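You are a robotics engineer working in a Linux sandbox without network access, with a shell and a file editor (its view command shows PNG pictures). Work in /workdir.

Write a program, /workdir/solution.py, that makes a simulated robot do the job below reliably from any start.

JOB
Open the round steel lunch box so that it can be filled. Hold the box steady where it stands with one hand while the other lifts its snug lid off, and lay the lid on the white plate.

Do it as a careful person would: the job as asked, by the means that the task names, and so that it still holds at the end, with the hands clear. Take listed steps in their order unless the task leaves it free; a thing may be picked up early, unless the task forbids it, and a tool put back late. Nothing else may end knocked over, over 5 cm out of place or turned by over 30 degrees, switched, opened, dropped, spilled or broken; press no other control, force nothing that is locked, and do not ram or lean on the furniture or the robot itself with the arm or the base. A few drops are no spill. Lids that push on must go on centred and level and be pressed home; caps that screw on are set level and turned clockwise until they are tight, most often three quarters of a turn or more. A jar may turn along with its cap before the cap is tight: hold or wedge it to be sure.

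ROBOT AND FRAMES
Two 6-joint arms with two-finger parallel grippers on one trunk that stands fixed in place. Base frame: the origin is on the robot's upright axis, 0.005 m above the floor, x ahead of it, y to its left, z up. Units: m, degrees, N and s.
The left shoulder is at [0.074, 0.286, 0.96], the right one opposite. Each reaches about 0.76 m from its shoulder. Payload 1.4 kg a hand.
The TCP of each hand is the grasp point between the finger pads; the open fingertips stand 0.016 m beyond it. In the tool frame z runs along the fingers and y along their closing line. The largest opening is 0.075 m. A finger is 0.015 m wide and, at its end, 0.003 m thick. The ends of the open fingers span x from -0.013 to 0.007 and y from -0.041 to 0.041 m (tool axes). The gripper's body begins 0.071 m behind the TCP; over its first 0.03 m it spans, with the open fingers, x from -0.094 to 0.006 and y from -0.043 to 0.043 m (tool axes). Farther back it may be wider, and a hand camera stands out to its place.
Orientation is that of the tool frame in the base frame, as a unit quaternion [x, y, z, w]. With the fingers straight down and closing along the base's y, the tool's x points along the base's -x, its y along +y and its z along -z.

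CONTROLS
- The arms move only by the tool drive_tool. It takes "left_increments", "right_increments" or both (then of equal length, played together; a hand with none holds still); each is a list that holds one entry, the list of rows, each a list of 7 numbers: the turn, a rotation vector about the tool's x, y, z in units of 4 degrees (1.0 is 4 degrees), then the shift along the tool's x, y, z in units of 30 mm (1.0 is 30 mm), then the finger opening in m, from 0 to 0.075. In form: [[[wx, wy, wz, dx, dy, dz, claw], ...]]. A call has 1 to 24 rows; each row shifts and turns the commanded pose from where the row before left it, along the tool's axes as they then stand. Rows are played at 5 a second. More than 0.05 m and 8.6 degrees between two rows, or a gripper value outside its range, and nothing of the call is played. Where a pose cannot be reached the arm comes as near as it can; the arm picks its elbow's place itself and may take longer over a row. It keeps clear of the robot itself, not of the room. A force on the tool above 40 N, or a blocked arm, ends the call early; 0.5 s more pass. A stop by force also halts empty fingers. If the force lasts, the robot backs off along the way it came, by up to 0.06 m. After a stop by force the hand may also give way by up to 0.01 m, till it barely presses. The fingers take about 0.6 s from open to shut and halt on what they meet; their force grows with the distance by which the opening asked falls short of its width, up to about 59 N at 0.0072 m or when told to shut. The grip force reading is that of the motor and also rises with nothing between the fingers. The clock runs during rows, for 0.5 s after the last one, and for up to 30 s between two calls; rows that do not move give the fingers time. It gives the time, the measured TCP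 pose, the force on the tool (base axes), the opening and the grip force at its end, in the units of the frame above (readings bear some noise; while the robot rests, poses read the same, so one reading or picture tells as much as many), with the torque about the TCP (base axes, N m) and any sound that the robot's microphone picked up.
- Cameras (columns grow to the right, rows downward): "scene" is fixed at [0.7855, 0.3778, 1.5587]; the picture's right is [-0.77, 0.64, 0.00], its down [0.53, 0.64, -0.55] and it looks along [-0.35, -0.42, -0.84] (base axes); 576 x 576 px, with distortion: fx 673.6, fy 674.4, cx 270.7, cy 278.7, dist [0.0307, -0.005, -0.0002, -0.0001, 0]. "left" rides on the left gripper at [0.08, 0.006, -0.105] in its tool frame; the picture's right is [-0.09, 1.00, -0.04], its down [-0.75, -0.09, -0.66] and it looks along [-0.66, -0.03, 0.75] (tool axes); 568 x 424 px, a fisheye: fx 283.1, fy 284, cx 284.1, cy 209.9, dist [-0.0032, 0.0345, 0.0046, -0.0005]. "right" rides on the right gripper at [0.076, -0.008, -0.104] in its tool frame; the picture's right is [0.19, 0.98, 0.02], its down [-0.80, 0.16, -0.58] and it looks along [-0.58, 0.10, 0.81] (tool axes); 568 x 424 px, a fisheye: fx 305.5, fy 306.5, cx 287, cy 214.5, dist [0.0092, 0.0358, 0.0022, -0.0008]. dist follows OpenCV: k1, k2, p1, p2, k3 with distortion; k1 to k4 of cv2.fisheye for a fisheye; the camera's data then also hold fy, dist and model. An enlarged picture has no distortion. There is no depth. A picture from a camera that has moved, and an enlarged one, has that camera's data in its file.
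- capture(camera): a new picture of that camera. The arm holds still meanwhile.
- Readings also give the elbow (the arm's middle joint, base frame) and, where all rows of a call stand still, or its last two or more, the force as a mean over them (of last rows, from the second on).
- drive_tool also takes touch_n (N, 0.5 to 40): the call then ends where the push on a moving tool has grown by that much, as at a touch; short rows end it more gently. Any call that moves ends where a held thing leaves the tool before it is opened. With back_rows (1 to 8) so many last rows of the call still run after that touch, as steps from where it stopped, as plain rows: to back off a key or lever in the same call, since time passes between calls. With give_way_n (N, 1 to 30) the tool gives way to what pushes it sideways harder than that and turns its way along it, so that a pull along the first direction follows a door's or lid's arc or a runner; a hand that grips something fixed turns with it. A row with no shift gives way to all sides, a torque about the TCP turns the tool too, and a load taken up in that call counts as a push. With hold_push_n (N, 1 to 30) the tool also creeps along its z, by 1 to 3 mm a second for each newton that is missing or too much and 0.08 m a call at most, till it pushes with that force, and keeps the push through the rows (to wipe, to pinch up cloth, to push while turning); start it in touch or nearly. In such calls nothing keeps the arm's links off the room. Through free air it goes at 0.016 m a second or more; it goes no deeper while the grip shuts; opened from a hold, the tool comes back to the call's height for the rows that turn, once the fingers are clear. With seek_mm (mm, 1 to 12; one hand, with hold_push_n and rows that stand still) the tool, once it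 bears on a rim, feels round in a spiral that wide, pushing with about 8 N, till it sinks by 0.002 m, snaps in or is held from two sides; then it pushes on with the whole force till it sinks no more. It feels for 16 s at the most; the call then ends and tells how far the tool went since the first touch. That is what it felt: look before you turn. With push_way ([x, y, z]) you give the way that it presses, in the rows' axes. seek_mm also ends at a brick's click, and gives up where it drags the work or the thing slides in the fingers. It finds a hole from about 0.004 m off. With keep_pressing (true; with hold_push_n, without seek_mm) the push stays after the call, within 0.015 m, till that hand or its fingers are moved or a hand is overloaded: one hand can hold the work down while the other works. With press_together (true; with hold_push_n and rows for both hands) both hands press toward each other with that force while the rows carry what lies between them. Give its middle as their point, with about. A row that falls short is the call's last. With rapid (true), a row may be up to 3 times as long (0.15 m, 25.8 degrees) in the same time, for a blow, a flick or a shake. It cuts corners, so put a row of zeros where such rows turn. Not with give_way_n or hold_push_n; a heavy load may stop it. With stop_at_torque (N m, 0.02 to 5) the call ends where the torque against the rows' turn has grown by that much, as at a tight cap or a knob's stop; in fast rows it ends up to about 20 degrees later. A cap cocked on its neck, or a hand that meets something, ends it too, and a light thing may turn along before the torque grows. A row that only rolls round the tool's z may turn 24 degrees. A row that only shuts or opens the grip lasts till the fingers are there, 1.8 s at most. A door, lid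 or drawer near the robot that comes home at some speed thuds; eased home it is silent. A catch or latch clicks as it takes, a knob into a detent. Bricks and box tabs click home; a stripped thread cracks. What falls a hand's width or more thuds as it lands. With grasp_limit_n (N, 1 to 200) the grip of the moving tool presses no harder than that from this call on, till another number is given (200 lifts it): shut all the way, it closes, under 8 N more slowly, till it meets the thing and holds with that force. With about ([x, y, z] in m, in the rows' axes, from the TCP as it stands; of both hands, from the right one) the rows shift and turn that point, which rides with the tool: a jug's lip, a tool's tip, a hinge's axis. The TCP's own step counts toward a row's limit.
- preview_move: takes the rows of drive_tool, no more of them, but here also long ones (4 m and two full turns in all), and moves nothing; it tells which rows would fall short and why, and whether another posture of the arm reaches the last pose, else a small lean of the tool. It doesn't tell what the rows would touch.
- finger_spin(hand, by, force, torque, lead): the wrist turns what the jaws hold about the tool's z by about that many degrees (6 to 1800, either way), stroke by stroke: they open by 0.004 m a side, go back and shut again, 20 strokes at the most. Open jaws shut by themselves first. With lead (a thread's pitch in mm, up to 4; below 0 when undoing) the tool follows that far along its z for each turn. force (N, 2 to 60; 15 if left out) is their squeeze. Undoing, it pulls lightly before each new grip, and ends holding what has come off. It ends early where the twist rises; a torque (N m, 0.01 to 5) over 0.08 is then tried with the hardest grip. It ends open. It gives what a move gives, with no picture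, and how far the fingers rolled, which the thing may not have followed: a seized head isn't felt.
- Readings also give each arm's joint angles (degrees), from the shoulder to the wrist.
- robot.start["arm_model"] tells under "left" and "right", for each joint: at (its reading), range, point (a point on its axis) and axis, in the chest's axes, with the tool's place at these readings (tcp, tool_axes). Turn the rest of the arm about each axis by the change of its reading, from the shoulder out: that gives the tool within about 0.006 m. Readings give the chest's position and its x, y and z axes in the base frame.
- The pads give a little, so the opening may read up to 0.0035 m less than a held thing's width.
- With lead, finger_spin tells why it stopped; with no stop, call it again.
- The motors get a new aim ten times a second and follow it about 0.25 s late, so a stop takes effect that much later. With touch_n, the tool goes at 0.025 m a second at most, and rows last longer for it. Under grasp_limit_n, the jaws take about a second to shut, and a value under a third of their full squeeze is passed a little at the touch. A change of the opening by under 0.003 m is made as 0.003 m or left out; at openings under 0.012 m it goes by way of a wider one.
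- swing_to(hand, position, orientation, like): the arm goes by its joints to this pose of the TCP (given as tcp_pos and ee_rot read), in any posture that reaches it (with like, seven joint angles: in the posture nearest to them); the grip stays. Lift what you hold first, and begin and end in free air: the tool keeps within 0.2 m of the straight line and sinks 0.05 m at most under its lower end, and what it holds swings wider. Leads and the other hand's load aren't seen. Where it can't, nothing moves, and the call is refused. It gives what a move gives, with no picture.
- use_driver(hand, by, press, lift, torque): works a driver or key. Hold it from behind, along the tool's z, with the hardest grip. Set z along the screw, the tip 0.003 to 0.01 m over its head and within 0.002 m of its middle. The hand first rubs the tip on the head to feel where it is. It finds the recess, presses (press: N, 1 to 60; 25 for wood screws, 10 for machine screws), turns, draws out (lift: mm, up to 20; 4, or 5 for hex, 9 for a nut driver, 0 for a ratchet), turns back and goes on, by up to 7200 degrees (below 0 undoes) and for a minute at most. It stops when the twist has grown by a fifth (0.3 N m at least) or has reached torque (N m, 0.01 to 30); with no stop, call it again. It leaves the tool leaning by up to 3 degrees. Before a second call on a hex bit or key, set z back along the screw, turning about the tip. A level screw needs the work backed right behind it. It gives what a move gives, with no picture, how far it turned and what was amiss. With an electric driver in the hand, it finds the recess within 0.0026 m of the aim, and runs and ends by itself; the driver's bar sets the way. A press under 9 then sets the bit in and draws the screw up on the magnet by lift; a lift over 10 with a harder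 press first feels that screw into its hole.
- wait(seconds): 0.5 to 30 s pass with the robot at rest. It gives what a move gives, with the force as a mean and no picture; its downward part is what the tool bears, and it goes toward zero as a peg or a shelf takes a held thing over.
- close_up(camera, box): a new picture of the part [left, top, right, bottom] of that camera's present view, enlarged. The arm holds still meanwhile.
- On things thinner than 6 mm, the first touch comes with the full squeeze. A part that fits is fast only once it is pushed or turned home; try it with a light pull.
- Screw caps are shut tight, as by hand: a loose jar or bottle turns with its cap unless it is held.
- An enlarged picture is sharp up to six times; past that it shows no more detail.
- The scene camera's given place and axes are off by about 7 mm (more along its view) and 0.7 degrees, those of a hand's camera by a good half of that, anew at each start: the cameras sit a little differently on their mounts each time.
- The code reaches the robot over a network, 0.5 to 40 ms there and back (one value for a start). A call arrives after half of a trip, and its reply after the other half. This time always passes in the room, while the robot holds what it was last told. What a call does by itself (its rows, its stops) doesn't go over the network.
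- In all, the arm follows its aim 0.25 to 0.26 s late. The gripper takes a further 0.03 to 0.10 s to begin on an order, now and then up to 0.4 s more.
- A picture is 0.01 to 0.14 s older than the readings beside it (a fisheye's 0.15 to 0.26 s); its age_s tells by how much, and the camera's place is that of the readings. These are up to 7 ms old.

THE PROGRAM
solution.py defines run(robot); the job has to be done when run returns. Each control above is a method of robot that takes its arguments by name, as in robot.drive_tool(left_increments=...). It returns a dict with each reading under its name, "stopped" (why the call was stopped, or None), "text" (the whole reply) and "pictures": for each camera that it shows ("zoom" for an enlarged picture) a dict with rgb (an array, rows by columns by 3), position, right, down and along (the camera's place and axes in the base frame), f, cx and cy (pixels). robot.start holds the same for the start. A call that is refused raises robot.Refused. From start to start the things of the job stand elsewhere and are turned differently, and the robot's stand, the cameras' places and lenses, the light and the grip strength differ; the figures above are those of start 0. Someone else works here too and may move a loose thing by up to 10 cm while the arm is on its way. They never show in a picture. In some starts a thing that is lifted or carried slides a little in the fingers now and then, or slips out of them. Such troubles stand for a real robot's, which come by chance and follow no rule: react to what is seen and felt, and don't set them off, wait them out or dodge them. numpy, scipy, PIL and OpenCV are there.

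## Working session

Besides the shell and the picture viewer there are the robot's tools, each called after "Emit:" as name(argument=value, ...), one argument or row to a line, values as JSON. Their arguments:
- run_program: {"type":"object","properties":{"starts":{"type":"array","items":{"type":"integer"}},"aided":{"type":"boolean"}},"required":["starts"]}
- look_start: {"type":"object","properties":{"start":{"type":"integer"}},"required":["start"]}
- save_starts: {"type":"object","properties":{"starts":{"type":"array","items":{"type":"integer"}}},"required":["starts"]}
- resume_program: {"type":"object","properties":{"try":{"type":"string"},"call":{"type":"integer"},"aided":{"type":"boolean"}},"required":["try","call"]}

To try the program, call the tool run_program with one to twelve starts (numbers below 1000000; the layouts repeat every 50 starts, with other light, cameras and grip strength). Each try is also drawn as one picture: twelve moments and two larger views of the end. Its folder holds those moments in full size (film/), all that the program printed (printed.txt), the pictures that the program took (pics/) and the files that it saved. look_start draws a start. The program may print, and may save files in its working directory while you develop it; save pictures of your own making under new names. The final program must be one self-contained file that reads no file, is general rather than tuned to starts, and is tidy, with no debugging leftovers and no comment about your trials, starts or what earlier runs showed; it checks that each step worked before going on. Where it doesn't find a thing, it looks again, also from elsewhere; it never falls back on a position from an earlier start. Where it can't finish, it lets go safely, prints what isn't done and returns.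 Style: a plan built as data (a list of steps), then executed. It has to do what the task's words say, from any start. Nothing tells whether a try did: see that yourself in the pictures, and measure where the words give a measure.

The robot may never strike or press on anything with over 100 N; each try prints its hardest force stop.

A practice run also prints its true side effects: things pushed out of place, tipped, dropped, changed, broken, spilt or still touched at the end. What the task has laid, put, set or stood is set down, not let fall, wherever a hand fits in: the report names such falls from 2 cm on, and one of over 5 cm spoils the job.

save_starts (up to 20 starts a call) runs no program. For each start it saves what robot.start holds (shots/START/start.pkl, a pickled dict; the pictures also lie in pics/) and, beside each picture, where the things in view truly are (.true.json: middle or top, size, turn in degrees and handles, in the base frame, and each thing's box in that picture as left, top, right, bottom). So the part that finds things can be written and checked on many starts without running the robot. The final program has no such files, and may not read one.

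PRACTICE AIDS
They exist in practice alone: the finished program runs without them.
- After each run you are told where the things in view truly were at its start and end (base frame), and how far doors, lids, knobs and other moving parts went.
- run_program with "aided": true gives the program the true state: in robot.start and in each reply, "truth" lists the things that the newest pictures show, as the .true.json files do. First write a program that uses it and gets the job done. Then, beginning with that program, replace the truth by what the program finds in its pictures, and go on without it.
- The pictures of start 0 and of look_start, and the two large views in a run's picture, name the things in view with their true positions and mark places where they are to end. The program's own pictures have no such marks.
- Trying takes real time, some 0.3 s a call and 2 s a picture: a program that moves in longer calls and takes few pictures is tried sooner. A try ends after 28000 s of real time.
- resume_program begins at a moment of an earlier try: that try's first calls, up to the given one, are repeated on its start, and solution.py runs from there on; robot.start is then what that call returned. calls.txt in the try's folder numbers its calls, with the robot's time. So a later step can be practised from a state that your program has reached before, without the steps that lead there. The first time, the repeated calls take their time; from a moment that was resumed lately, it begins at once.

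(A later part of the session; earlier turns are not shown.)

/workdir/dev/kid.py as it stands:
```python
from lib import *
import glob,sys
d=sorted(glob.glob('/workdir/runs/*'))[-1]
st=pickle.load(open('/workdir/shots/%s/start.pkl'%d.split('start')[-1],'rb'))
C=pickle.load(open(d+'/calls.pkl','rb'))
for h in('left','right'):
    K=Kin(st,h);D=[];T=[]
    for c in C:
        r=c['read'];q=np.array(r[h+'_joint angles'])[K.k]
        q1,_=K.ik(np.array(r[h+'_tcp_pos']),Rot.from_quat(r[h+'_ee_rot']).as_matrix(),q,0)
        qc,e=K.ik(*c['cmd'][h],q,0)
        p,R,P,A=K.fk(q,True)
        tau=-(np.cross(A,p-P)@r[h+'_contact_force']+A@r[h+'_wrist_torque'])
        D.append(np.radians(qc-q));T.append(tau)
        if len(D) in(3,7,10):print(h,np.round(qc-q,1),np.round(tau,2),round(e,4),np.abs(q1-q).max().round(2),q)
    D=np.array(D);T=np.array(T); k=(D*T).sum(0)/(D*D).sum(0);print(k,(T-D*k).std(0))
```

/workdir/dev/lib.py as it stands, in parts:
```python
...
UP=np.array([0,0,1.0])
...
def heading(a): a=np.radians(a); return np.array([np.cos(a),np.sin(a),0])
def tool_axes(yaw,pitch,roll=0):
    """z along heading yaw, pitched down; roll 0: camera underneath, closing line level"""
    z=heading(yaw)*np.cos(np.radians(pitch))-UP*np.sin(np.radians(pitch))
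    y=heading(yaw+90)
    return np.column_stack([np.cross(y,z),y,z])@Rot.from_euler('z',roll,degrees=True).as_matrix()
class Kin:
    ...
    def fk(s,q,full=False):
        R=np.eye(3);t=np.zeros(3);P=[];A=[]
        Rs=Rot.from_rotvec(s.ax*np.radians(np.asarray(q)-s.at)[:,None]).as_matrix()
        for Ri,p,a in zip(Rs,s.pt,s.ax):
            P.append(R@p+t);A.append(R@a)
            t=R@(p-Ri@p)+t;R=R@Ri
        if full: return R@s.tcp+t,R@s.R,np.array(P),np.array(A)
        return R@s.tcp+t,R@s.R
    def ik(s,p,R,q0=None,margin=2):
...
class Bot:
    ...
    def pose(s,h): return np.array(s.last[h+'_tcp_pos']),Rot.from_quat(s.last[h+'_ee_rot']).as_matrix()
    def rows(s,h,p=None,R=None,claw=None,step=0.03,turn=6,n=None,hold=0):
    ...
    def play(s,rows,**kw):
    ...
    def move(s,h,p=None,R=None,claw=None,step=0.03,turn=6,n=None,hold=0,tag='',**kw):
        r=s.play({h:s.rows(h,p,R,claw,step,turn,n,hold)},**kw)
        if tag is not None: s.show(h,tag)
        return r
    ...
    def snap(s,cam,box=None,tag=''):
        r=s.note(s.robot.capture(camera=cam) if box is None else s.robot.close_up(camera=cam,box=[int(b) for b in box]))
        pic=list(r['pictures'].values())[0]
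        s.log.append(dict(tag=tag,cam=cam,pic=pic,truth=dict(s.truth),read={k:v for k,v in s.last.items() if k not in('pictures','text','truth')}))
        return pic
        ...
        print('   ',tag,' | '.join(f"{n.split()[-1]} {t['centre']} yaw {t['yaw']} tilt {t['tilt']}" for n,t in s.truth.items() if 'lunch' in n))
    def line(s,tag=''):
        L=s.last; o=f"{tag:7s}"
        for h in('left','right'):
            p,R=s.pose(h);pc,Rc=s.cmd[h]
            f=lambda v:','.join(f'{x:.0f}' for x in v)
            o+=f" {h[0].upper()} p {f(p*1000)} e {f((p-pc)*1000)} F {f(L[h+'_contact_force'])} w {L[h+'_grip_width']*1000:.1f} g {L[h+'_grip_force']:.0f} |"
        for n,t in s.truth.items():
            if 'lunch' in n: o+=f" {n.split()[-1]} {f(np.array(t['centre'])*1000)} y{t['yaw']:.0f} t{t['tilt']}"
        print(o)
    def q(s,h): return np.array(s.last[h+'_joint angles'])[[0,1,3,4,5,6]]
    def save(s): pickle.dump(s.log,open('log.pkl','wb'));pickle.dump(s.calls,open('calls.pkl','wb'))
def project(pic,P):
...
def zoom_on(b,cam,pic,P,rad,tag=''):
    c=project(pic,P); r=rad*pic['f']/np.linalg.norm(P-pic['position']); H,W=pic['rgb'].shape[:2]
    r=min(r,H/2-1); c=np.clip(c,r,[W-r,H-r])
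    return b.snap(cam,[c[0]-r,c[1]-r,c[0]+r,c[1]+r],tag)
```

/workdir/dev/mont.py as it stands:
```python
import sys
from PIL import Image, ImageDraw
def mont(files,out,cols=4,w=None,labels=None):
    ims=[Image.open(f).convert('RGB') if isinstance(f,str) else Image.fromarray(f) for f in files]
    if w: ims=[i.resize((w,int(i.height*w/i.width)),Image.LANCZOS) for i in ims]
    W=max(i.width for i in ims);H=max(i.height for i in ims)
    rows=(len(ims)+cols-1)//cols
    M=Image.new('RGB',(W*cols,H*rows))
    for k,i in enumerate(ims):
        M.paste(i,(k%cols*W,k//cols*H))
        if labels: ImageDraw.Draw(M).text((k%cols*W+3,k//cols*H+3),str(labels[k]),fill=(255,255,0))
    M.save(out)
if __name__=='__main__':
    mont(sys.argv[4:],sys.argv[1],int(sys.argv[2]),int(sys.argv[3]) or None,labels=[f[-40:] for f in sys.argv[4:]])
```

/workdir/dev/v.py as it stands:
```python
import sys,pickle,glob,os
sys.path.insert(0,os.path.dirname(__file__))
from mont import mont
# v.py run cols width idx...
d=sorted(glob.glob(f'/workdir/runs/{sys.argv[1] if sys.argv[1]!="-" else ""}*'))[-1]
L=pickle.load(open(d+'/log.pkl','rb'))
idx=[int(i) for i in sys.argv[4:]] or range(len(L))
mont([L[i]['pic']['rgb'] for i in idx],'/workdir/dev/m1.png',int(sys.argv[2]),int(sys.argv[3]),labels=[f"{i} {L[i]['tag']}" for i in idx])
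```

View /workdir/dev/m1.png

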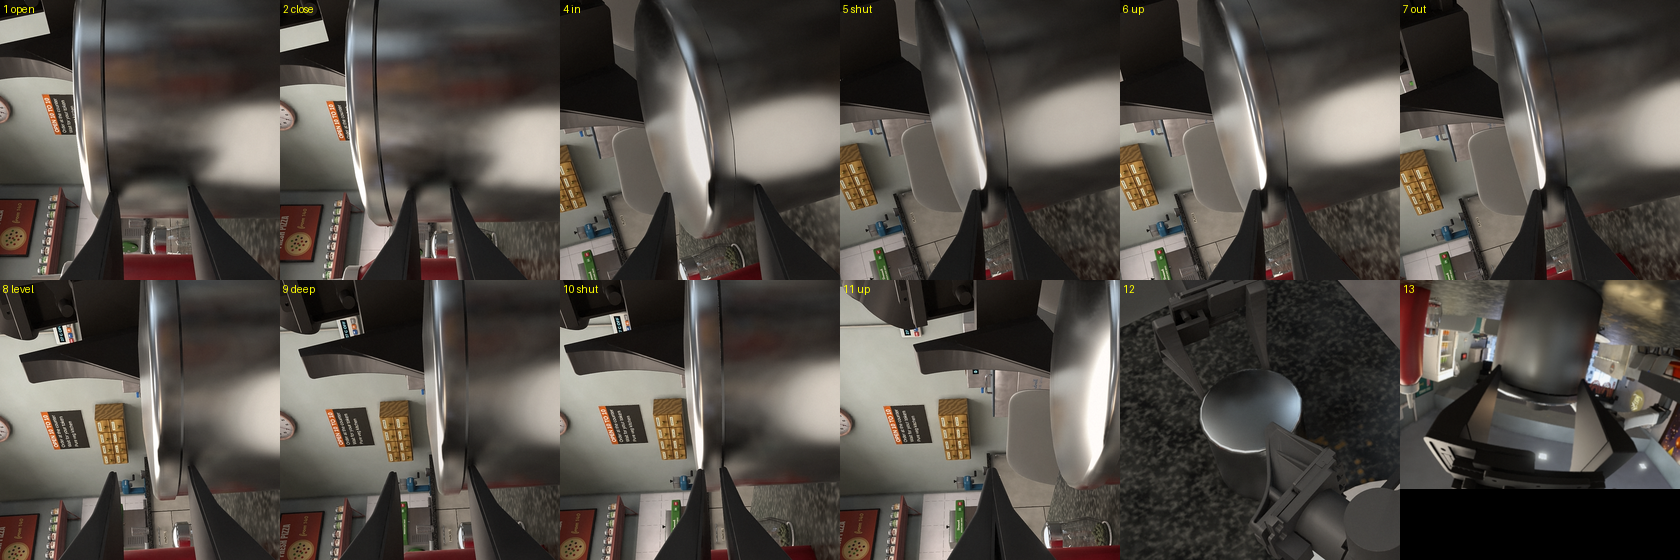

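```bash
cd /workdir; cat > dev/e7.py <<'E'
def run(robot):
    b=Bot(robot); S=robot.start['pictures']['scene']
    RL=tool_axes(-20,0,-90); p=np.array([0.62,0.1,1.0])
    b.move('left',[0.45,0.15,1.05],tool_axes(-20,45,-45),0,tag=None)
    b.move('left',p,RL,0,tag=None)
    b.move('right',[0.45,-0.2,1.0],tool_axes(70,40,0),0.075,tag=None)
    pic=b.snap('right'); zoom_on(b,'right',pic,p-RL[:,2]*0.13-RL[:,0]*0.04,0.2)
    zoom_on(b,'scene',S,p-RL[:,2]*0.13-RL[:,0]*0.04,0.2)
    b.move('left',claw=0.04,hold=3,tag=None)
    zoom_on(b,'right',pic,p-RL[:,2]*0.13-RL[:,0]*0.04,0.2)
    # stiffness: press the right fingertips on the table
    R=tool_axes(20,35,0); p=np.array([0.56,-0.2,0.80])
    b.move('right',p+[0,0,0.1],R,0,tag=None); b.move('right',p,tag=None)
    b.calls=[]
    for dz in (0.04,0.06,0.08,0.1,0.12):
        b.move('right',p-[0,0,dz],step=0.005,hold=4)
    for dy in (0.015,0.03,0,-0.03):
        b.move('right',p-[0,dy,dz],step=0.005,hold=4)
    for dz in (0.1,0.08,0.06,0.0):
        b.move('right',p-[0,0,dz],step=0.005,hold=4)
    b.save()
E
cat dev/lib.py dev/e7.py > solution.py; sed -i 's/if len(D) in(3,7,10)/if h=="right"/; s/,round(e,4),np.abs(q1-q).max().round(2),q)/)/' dev/kid.py
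```

```text
(no output)
```

Emit:
run_program(
  starts=[0],
  aided=true,
)

```text
start 0: the program ran to its end; ended at 46 s after 23 calls; force stops 8, the hardest at 46 N; side effects: none; picture: runs/010_start0/film.png
truly, at the start (base frame, m): steel lunch box middle [0.601, -0.083, 0.79], turned -58.0 degrees; snack plate middle [0.572, 0.115, 0.749], turned -5.0 degrees; lunch box lid middle [0.601, -0.083, 0.848], turned -58.0 degrees
truly, at the end (base frame, m): steel lunch box middle [0.601, -0.083, 0.79], turned -58.0 degrees; snack plate middle [0.572, 0.115, 0.749], turned -5.0 degrees; lunch box lid middle [0.601, -0.083, 0.848], turned -58.0 degrees; ketchup bottle middle [0.832, -0.095, 0.82], turned 19.0 degrees; nozzle cap middle [0.832, -0.095, 0.927], turned 19.0 degrees; jar cap middle [0.875, -0.168, 0.813], turned 170.0 degrees; oregano jar middle [0.875, -0.168, 0.771], turned 170.0 degrees; jar cap middle [0.893, 0.005, 0.813], turned 48.0 degrees; chilli flakes jar middle [0.893, 0.005, 0.771], turned 48.0 degrees; spoon middle [0.943, -0.104, 0.823], turned -134.0 degrees; cutlery holder middle [0.962, -0.084, 0.797], turned -34.0 degrees
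w=0.0 g=45.4
STOPPED stopped in row 6 (right hand): the force on the tool passed its limit at 40 N (the readings are from after the stop); the commanded pose is now the measured one
 r t=21.4 p=[ 0.5576 -0.2011  0.7516] err=[0. 0. 0.] rot=[0. 0. 0.] F=[-1.5, -0.7, 1.3] w=0.0 g=0.2
STOPPED stopped in row 8 (right hand): the force on the tool passed its limit at 42 N (the readings are from after the stop); the commanded pose is now the measured one
 r t=23.5 p=[ 0.5585 -0.2013  0.7518] err=[0. 0. 0.] rot=[0. 0. 0.] F=[-0.6, 0.4, 1.8] w=0.0002 g=0.0
STOPPED stopped in row 9 (right hand): the force on the tool passed its limit at 44 N (the readings are from after the stop); the commanded pose is now the measured one
 r t=25.6 p=[ 0.56   -0.2021  0.7516] err=[0. 0. 0.] rot=[0. 0. 0.] F=[0.4, 0.1, 0.3] w=0.0 g=0.4
STOPPED stopped in row 9 (right hand): the force on the tool passed its limit at 43 N (the readings are from after the stop); the commanded pose is now the measured one
 r t=27.9 p=[ 0.5611 -0.2036  0.7518] err=[0. 0. 0.] rot=[0. 0. 0.] F=[-0.7, 0.1, 1.9] w=0.0 g=0.0
STOPPED stopped in row 10 (right hand): the force on the tool passed its limit at 42 N (the readings are from after the stop); the commanded pose is now the measured one
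 r t=30.3 p=[ 0.5624 -0.2057  0.7515] err=[0. 0. 0.] rot=[0. 0. 0.] F=[-1.3, 0.2, 1.8] w=0.0 g=0.1
STOPPED stopped in row 9 (right hand): the force on the tool passed its limit at 43 N (the readings are from after the stop); the commanded pose is now the measured one
 r t=32.6 p=[ 0.5635 -0.2054  0.7518] err=[0. 0. 0.] rot=[0. 0. 0.] F=[-0.3, -0.2, 1.3] w=0.0 g=0.0
STOPPED stopped in row 9 (right hand): the force on the tool passed its limit at 42 N (the readings are from after the stop); the commanded pose is now the measured one
 r t=34.9 p=[ 0.5654 -0.2057  0.7517] err=[0. 0. 0.] rot=[0. 0. 0.] F=[0.4, -1.2, 1.1] w=0.0 g=0.0
STOPPED stopped in row 10 (right hand): the force on the tool passed its limit at 46 N (the readings are from after the stop); the commanded pose is now the measured one
 r t=37.4 p=[ 0.5666 -0.2081  0.7518] err=[0. 0. 0.] rot=[0. 0. 0.] F=[-0.1, -0.4, 1.0] w=0.0 g=0.1
 r t=40.1 p=[ 0.5686 -0.2088  0.7501] err=[ 8.6 -8.8 30.1] rot=[-0.8 -0.8 -0.9] F=[-9.8, -5.8, 27.2] w=0.0 g=0.1
 r t=42.2 p=[ 0.5686 -0.2088  0.7513] err=[ 8.6 -8.8 11.3] rot=[-1.  -1.  -0.9] F=[2.2, -3.3, 10.9] w=0.0 g=0.1
 r t=46.2 p=[ 0.5616 -0.2012  0.7926] err=[ 1.6 -1.2 -7.4] rot=[-0.5 -0.5 -0.2] F=[2.8, 0.8, -2.0] w=0.0 g=0.1
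```

```bash
cd /workdir; python3 dev/v.py - 3 560 1 2 3; cd dev; python3 kid.py
```

```text
[ -9.9264   7.3507   6.4403 -12.311    4.9337   1.7183] [0.2846 0.4311 0.209  0.1652 0.1068 0.0281]
right [ 0.2  0.8 -0.4 -0.7  0.2  0.4] [ 0.09  0.27 -0.65 -0.27  0.05 -0.03]
right [ 0.1  2.5 -0.7 -2.2 -0.1  0.3] [ 0.08  3.23 -0.69 -0.7   0.03 -0.01]
right [-0.1  0.  -0.2  0.1 -0.   0. ] [ 0.23  0.19 -0.35 -0.18 -0.09  0.02]
right [-0.   0.   0.  -0.1  0.  -0. ] [-0.19  0.63  0.19  0.07  0.02 -0.04]
right [-0.   0.1 -0.   0.  -0.  -0.1] [-0.    0.17  0.19  0.06 -0.02  0.  ]
right [-0.  -0.   0.  -0.  -0.1 -0. ] [-0.11  0.7   0.21  0.11  0.08 -0.05]
right [ 0.   0.  -0.   0.1  0.  -0. ] [-0.13  0.51 -0.06 -0.04  0.08 -0.14]
right [-0.1 -0.   0.1 -0.1 -0.   0.1] [ 0.1   0.46  0.15  0.04  0.01 -0.08]
right [ 0.   0.  -0.  -0.1 -0.   0. ] [ 0.63  0.51  0.34  0.14 -0.2   0.06]
right [-0.   0.  -0.1  0.2  0.   0. ] [ 0.2   0.36  0.14  0.04 -0.09  0.04]
right [ 0.8  4.9  0.2 -4.7 -0.5  0.7] [ 1.61  7.38  0.23 -1.2  -0.19  0.25]
right [ 0.7  1.3  1.  -1.6 -0.8  0.9] [ 1.59  3.72  1.93  0.08 -0.45  0.28]
right [-0.1 -1.4 -0.1  2.  -0.6  0.3] [-0.09 -0.42  0.51  0.25 -0.09  0.05]
[110.9217  82.9281  89.2669  13.0522  23.4588  15.6489] [0.2364 0.6791 0.218  0.1767 0.0971 0.0663]
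```

View /workdir/dev/m1.png

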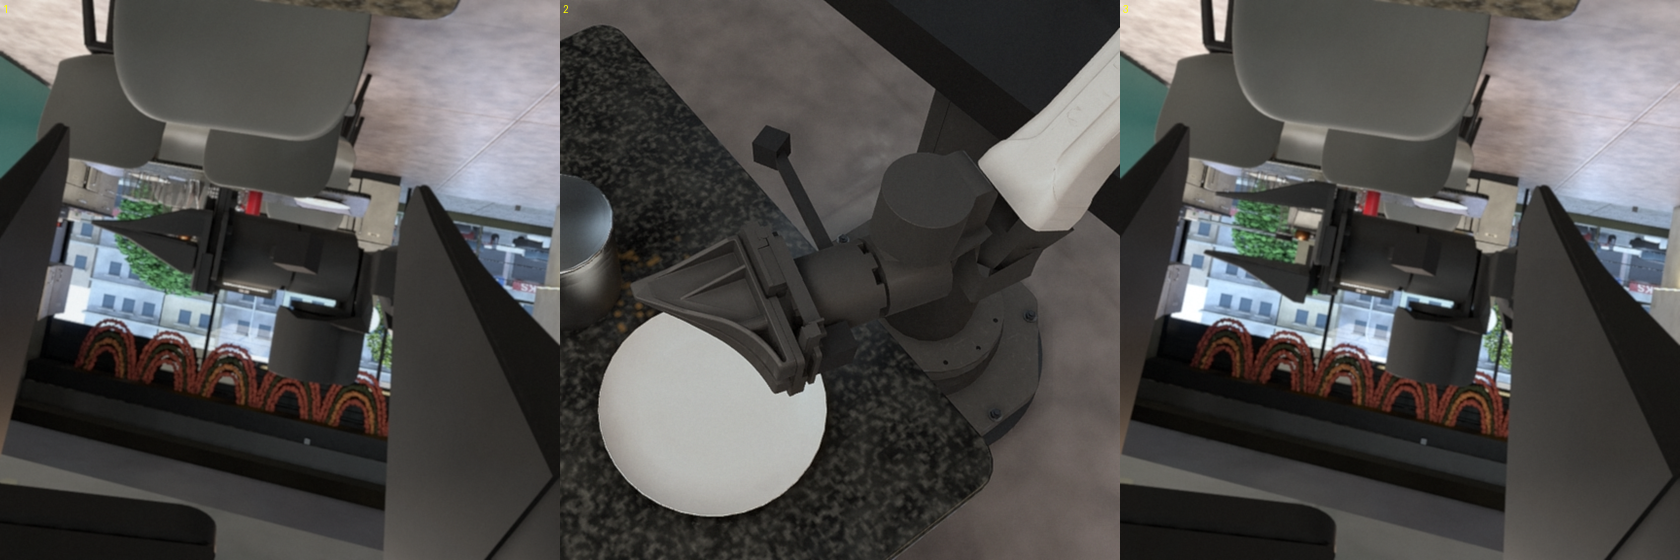

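```bash
cd /workdir; python3 - <<'E'
import pickle
for e in pickle.load(open('runs/009_start0/log.pkl','rb')): print(e['tag'],e['truth']['snack plate']['centre'],end='; ')
s=open('dev/lib.py').read()
s=s.replace("    def line(s,","""    def loaded(s,h,p,R,f,at):
        K=s.kin[h]; q,_=K.ik(p,R,s.q(h),0); p0,R0,P,A=K.fk(q,True)
        tau=np.cross(A,at-P)@f
        p1,R1=K.fk(q+np.degrees(tau/np.array([80,80,80,14,14,14])))
        return p+p1-p0,R1@R0.T@R
    def line(s,""")
open('dev/lib.py','w').write(s)
E
cat > dev/e8.py <<'E'
def run(robot):
    b=Bot(robot); S=robot.start['pictures']['scene']
    box=np.array(b.truth['steel lunch box']['centre']); rim=box+[0,0,0.05]
    plate=np.array(b.truth['snack plate']['centre'])
    yr=75; RR=tool_axes(yr,20)
    def atr(d,dz=0): return rim-heading(yr)*d+[0,0,-0.016+dz]-RR[:,2]*0.016
    RL=tool_axes(-70,-4,-90); yl=-95
    def atl(d,dz=0,w=0.0): return rim-heading(yl)*d+[0,0,dz]-RL@[0,w/2,0.016]
    b.play({'right':b.rows('right',atr(0.1,0.12),RR),'left':b.rows('left',atl(0.11,0.1),RL,0.0)})
    b.play({'right':b.rows('right',atr(0.07),RR,step=0.015),'left':b.rows('left',atl(0.085,-0.012),RL,step=0.015)})
    b.move('right',atr(0.038),step=0.004,tag=None)
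    L=b.snap('left')
    def look(tag=''):
        c=project(L,P0); b.snap('left',[c[0]-100,c[1]-130,c[0]+100,c[1]+70],tag); b.line(tag)
    P0=b.pose('left')[0]+b.pose('left')[1][:,2]*0.016
    def both(dl,dr,tag,cl=None,cr=None,n=5):
        b.play({'left':b.rows('left',b.cmd['left'][0]+dl,claw=cl,n=n),'right':b.rows('right',b.cmd['right'][0]+dr,claw=cr,n=n)})
        if tag: look(tag)
    b.move('left',atl(0.055,-0.012),step=0.003,tag=None)
    nom=dict(b.cmd); u=heading(yl); at=rim-[0,0,0.014]
    def press(P,up=0,cl=None,n=8,tag=''):
        l=b.loaded('left',nom['left'][0]+UP*up,RL,u*P,at); r=b.loaded('right',*nom['right'],-u*P,at)
        b.play({'left':b.rows('left',*l,claw=cl,n=n),'right':b.rows('right',*r,n=n)})
        if tag: look(tag)
    press(18,tag='P18')
    press(18,0.016,0.018,tag='open')
    press(18,0.0,0.004)
    press(0,tag='relax')
    b.move('left',atl(0.08,-0.012),step=0.005,tag=None)
    RL=tool_axes(-70,20,-90)
    b.move('left',atl(0.08,-0.012,0.035),RL,0.035,step=0.005,tag=None)
    b.move('left',atl(0.047,-0.012,0.035),RL,step=0.004,tag=None); look('in')
    both(0,0,'shut',cl=0,n=10)
    both(UP*0.012,0,'up')
    both(-heading(-80)*0.028,0,'out',n=10)
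    both(-UP*0.012,0,'',cl=0.03,n=10)
    p,R=b.cmd['left']; R2=tool_axes(-70,0,-90)
    b.move('left',p+R[:,2]*0.016-R2[:,2]*0.016,R2,tag=None); look('level')
    both(heading(-80)*0.018,0,'deep',n=8)
    both(0,0,'shut',cl=0,n=10)
    both(UP*0.06,0,'up',n=10)
    zoom_on(b,'scene',S,rim,0.16)
    b.save()
E
cat dev/lib.py dev/e8.py > solution.py
```

```text
 [0.572, 0.115, 0.749]; open [0.572, 0.115, 0.749]; close [0.572, 0.115, 0.749]; relax [0.572, 0.115, 0.749]; in [0.571, 0.117, 0.749]; shut [0.571, 0.117, 0.749]; up [0.571, 0.117, 0.749]; out [0.571, 0.117, 0.749]; level [0.571, 0.117, 0.749]; deep [0.571, 0.117, 0.749]; shut [0.571, 0.117, 0.749]; up [0.571, 0.117, 0.749];  [0.571, 0.117, 0.749];  [0.571, 0.117, 0.749];  [0.571, 0.117, 0.749];  [0.571, 0.117, 0.749]; 
```

Emit:
run_program(
  starts=[0],
  aided=true,
)

```text
start 0: the program ran to its end; ended at 45 s after 32 calls; force stops 0; side effects: tiffin/cap is still touched; picture: runs/011_start0/film.png
truly, at the start (base frame, m): steel lunch box middle [0.601, -0.083, 0.79], turned -58.0 degrees; snack plate middle [0.572, 0.115, 0.749], turned -5.0 degrees; lunch box lid middle [0.601, -0.083, 0.848], turned -58.0 degrees
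truly, at the end (base frame, m): steel lunch box middle [0.604, -0.089, 0.79], turned -69.0 degrees; snack plate middle [0.572, 0.115, 0.749], turned -5.0 degrees; lunch box lid middle [0.593, -0.066, 0.893], turned -60.0 degrees; nozzle cap middle [0.832, -0.095, 0.927], turned 19.0 degrees; ketchup bottle middle [0.832, -0.095, 0.82], turned 19.0 degrees; jar cap middle [0.875, -0.168, 0.813], turned 170.0 degrees; oregano jar middle [0.875, -0.168, 0.771], turned 170.0 degrees; jar cap middle [0.893, 0.005, 0.813], turned 48.0 degrees; chilli flakes jar middle [0.893, 0.005, 0.771], turned 48.0 degrees; spoon middle [0.943, -0.104, 0.823], turned -134.0 degrees; cutlery holder middle [0.962, -0.084, 0.797], turned -34.0 degrees; spoon middle [0.988, -0.091, 0.823], turned -14.0 degrees
P18     L p 596,-19,833 e 47,62,3 F -6,19,4 w 0.0 g 45 | R p 588,-129,838 e 30,-66,-13 F -9,-14,1 w 75.1 g 0 | box 600,-84,790 y-58 t0 lid 600,-84,848 y-58 t0
open    L p 598,-19,839 e 49,61,-8 F 5,15,-2 w 18.7 g 0 | R p 590,-124,841 e 32,-62,-9 F -4,-15,2 w 75.1 g 0 | box 602,-85,790 y-63 t0 lid 601,-78,855 y-55 t9
relax   L p 602,-14,831 e 2,-0,4 F 2,-1,-2 w 3.8 g 0 | R p 591,-134,836 e 4,-0,7 F -8,1,2 w 75.1 g 0 | box 603,-84,790 y-63 t0 lid 602,-78,848 y-55 t1
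in      L p 604,-21,851 e 2,6,1 F -10,5,2 w 34.9 g 0 | R p 591,-134,836 e 4,0,7 F -4,1,2 w 75.1 g 0 | box 603,-85,790 y-64 t0 lid 601,-76,847 y-54 t0
shut    L p 608,-25,872 e 6,3,22 F -1,2,2 w 10.4 g 59 | R p 592,-136,836 e 5,-2,6 F -4,0,2 w 75.1 g 0 | box 605,-88,790 y-68 t0 lid 603,-84,859 y-58 t16
up      L p 608,-25,873 e 6,3,11 F 6,-2,-0 w 10.4 g 59 | R p 592,-136,836 e 5,-2,6 F -4,0,1 w 75.1 g 0 | box 605,-87,790 y-68 t0 lid 603,-84,859 y-58 t17
out     L p 602,-4,871 e 4,-4,9 F 2,-2,1 w 10.3 g 59 | R p 592,-136,836 e 4,-1,6 F -4,0,1 w 75.1 g 0 | box 604,-89,790 y-69 t0 lid 595,-66,856 y-57 t20
level   L p 597,-0,849 e 1,-1,4 F 1,-1,-0 w 30.4 g 0 | R p 592,-136,836 e 4,-2,6 F -3,0,2 w 75.1 g 0 | box 604,-89,790 y-69 t0 lid 594,-64,847 y-59 t0
deep    L p 601,-14,850 e 1,3,5 F -6,3,3 w 30.4 g 0 | R p 592,-136,836 e 4,-2,6 F -4,-1,1 w 75.1 g 0 | box 604,-89,790 y-69 t0 lid 594,-64,847 y-59 t0
shut    L p 602,-15,848 e 2,2,3 F -1,1,1 w 11.3 g 38 | R p 592,-136,836 e 4,-2,6 F -4,0,1 w 75.1 g 0 | box 604,-89,790 y-69 t0 lid 596,-66,850 y-60 t4
up      L p 600,-14,892 e -0,2,-13 F 3,-1,-4 w 11.3 g 38 | R p 592,-136,836 e 4,-2,6 F -4,-0,2 w 75.1 g 0 | box 604,-89,790 y-69 t0 lid 593,-66,893 y-60 t5
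```

```bash
cd /workdir; python3 dev/v.py - 6 280 1 2 3 4 5 6 7 8 9 10 11 12
```

```text
(no output)
```

View /workdir/dev/m1.png

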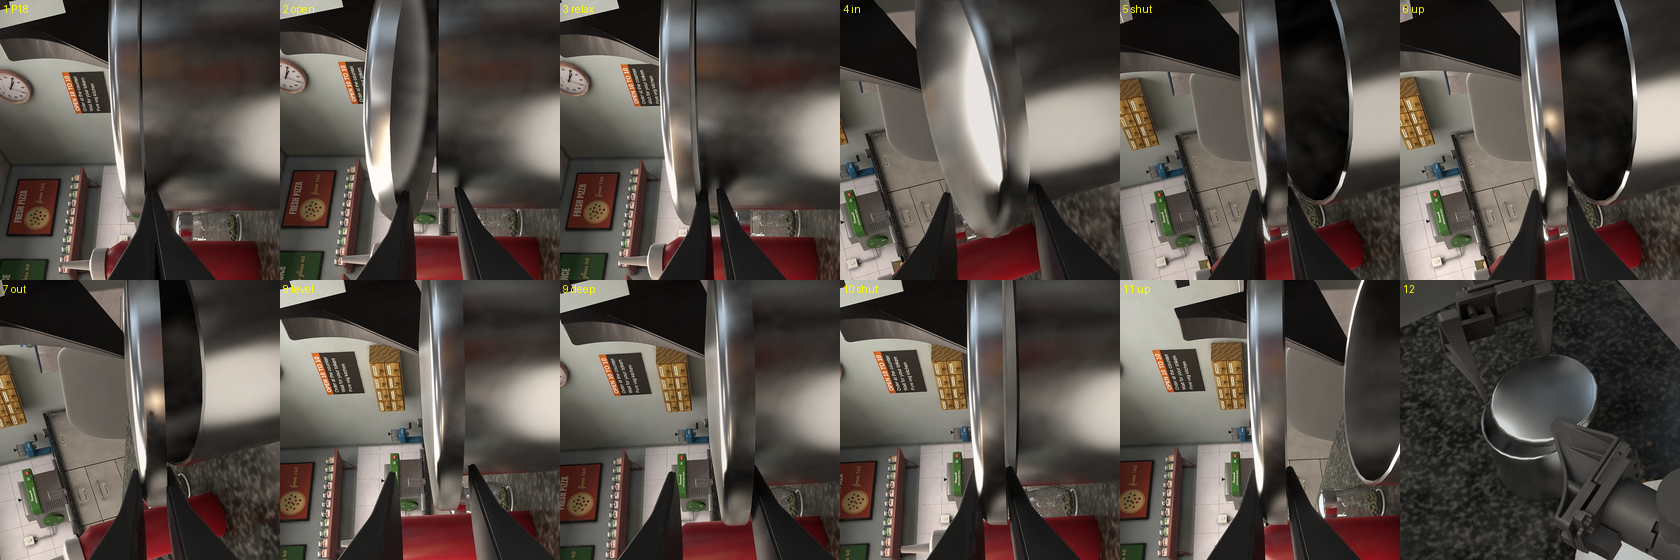

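```bash
cd /workdir/dev; cat > kid2.py <<'E'
from lib import *
import glob,sys
for d,idx,at in (('/workdir/runs/011_start0',(3,4,5,6,7),[0.6,-0.084,0.83]),('/workdir/runs/008_start0',(6,),[0.6,-0.084,0.82])):
  st=pickle.load(open('/workdir/shots/0/start.pkl','rb'))
  C=pickle.load(open(d+'/calls.pkl','rb'))
  for h,sg in(('left',1),('right',-1)):
    K=Kin(st,h)
    for i in idx:
        c=C[i];r=c['read'];q=np.array(r[h+'_joint angles'])[K.k]
        qc,e=K.ik(*c['cmd'][h],q,0)
        p,R,P,A=K.fk(q,True)
        tau=-(np.cross(A,p-P)@r[h+'_contact_force']+A@r[h+'_wrist_torque'])
        print(h[0],i,'q',q,'dq',np.round(qc-q,1),'tau',np.round(tau,1),'per10N',np.round(np.cross(A,at-P)@heading(-95)*sg*10,1))
E
python3 kid2.py; cd ..; python3 dev/mont.py dev/m1.png 6 300 shots/{24..29}/pics/000_scene.png
```

```text
l 3 q [ 14.9  86.   59.5 -63.2  34.7  95.9] dq [ 0.3  0.6 -0.2  0.4  0.7 -0.3] tau [-1.3  2.1  0.4  0.9  1.4 -0.3] per10N [ 5.7 -0.2 -0.3  0.  -0.4 -0. ]
l 4 q [ 15.7  86.   59.5 -63.6  34.6  96.1] dq [ 6.9  0.3 -0.5  1.  -2.  -0.6] tau [ 8.2  0.9 -0.3  0.7  0.6 -0.3] per10N [ 5.7 -0.2 -0.3  0.  -0.4 -0. ]
l 5 q [ 15.8  84.5  61.3 -63.2  36.   96.3] dq [ 6.8 -1.4  0.4  0.8 -3.3 -0.3] tau [ 9.7 -1.4 -0.8 -0.4 -1.1  0.1] per10N [ 5.7 -0.2 -0.3  0.  -0.4  0. ]
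l 6 q [ 15.8  86.2  59.3 -63.2  35.8  96.2] dq [ 6.8  0.1 -0.3  0.6 -3.2 -0.7] tau [ 7.8  1.1  0.1  0.6  0.1 -0.2] per10N [ 5.7 -0.2 -0.3  0.  -0.4 -0. ]
l 7 q [ 15.2  86.2  59.5 -63.4  35.9  95.8] dq [-0.   0.4 -0.2  0.5 -0.5 -0.1] tau [ 0.4 -1.2 -0.5 -0.4 -0.3  0.1] per10N [ 5.7 -0.2 -0.3  0.  -0.4 -0. ]
r 3 q [  3.3  52.   84.    3.   26.9 -46.1] dq [ 0.1  0.9 -0.5 -0.3  0.   0.3] tau [-0.1  0.2 -0.8 -0.5  0.5 -0.2] per10N [ 5.2 -0.2 -0.4 -0.2 -1.   0.1]
r 4 q [  3.9  52.1  83.5   2.2  26.5 -46. ] dq [ 6.2  0.5 -0.5 -1.2 -6.8  0.6] tau [ 5.9 -0.4 -2.3 -1.2 -0.3 -0.1] per10N [ 5.2 -0.2 -0.5 -0.2 -1.   0.1]
r 5 q [  4.3  52.1  83.3   1.5  26.  -46.4] dq [ 5.8  0.5 -0.4 -0.5 -6.3  1. ] tau [ 7.3  0.3 -1.  -0.6 -0.8  0.1] per10N [ 5.2 -0.2 -0.5 -0.3 -1.   0.1]
r 6 q [  4.3  52.1  83.3   0.8  25.8 -46.4] dq [ 5.8  0.5 -0.4  0.2 -6.1  1. ] tau [ 7.6  0.4 -0.5 -0.2 -1.1  0.3] per10N [ 5.2 -0.2 -0.5 -0.3 -1.   0.1]
r 7 q [  3.4  52.3  83.4   1.9  27.  -46. ] dq [ 0.   0.5  0.1  0.7 -0.1  0.3] tau [-1.8  0.  -1.5 -0.9  1.  -0.3] per10N [ 5.2 -0.2 -0.4 -0.2 -1.   0.1]
l 6 q [ 15.   93.   46.5 -56.3  29.3  96.3] dq [ 4.  -0.8  0.9  0.6 -0.1 -0.9] tau [ 6.7 -0.9 -0.2 -0.5 -1.3  0.1] per10N [ 5.7 -0.2 -0.2  0.  -0.2 -0. ]
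r 6 q [  4.1  53.8  80.6   6.6  27.8 -47.9] dq [ 3.7  0.1  0.6 -1.9 -1.2  1.2] tau [ 6.2  1.   1.1  0.6 -1.1  0.4] per10N [ 5.2 -0.2 -0.5 -0.3 -1.   0.1]
```

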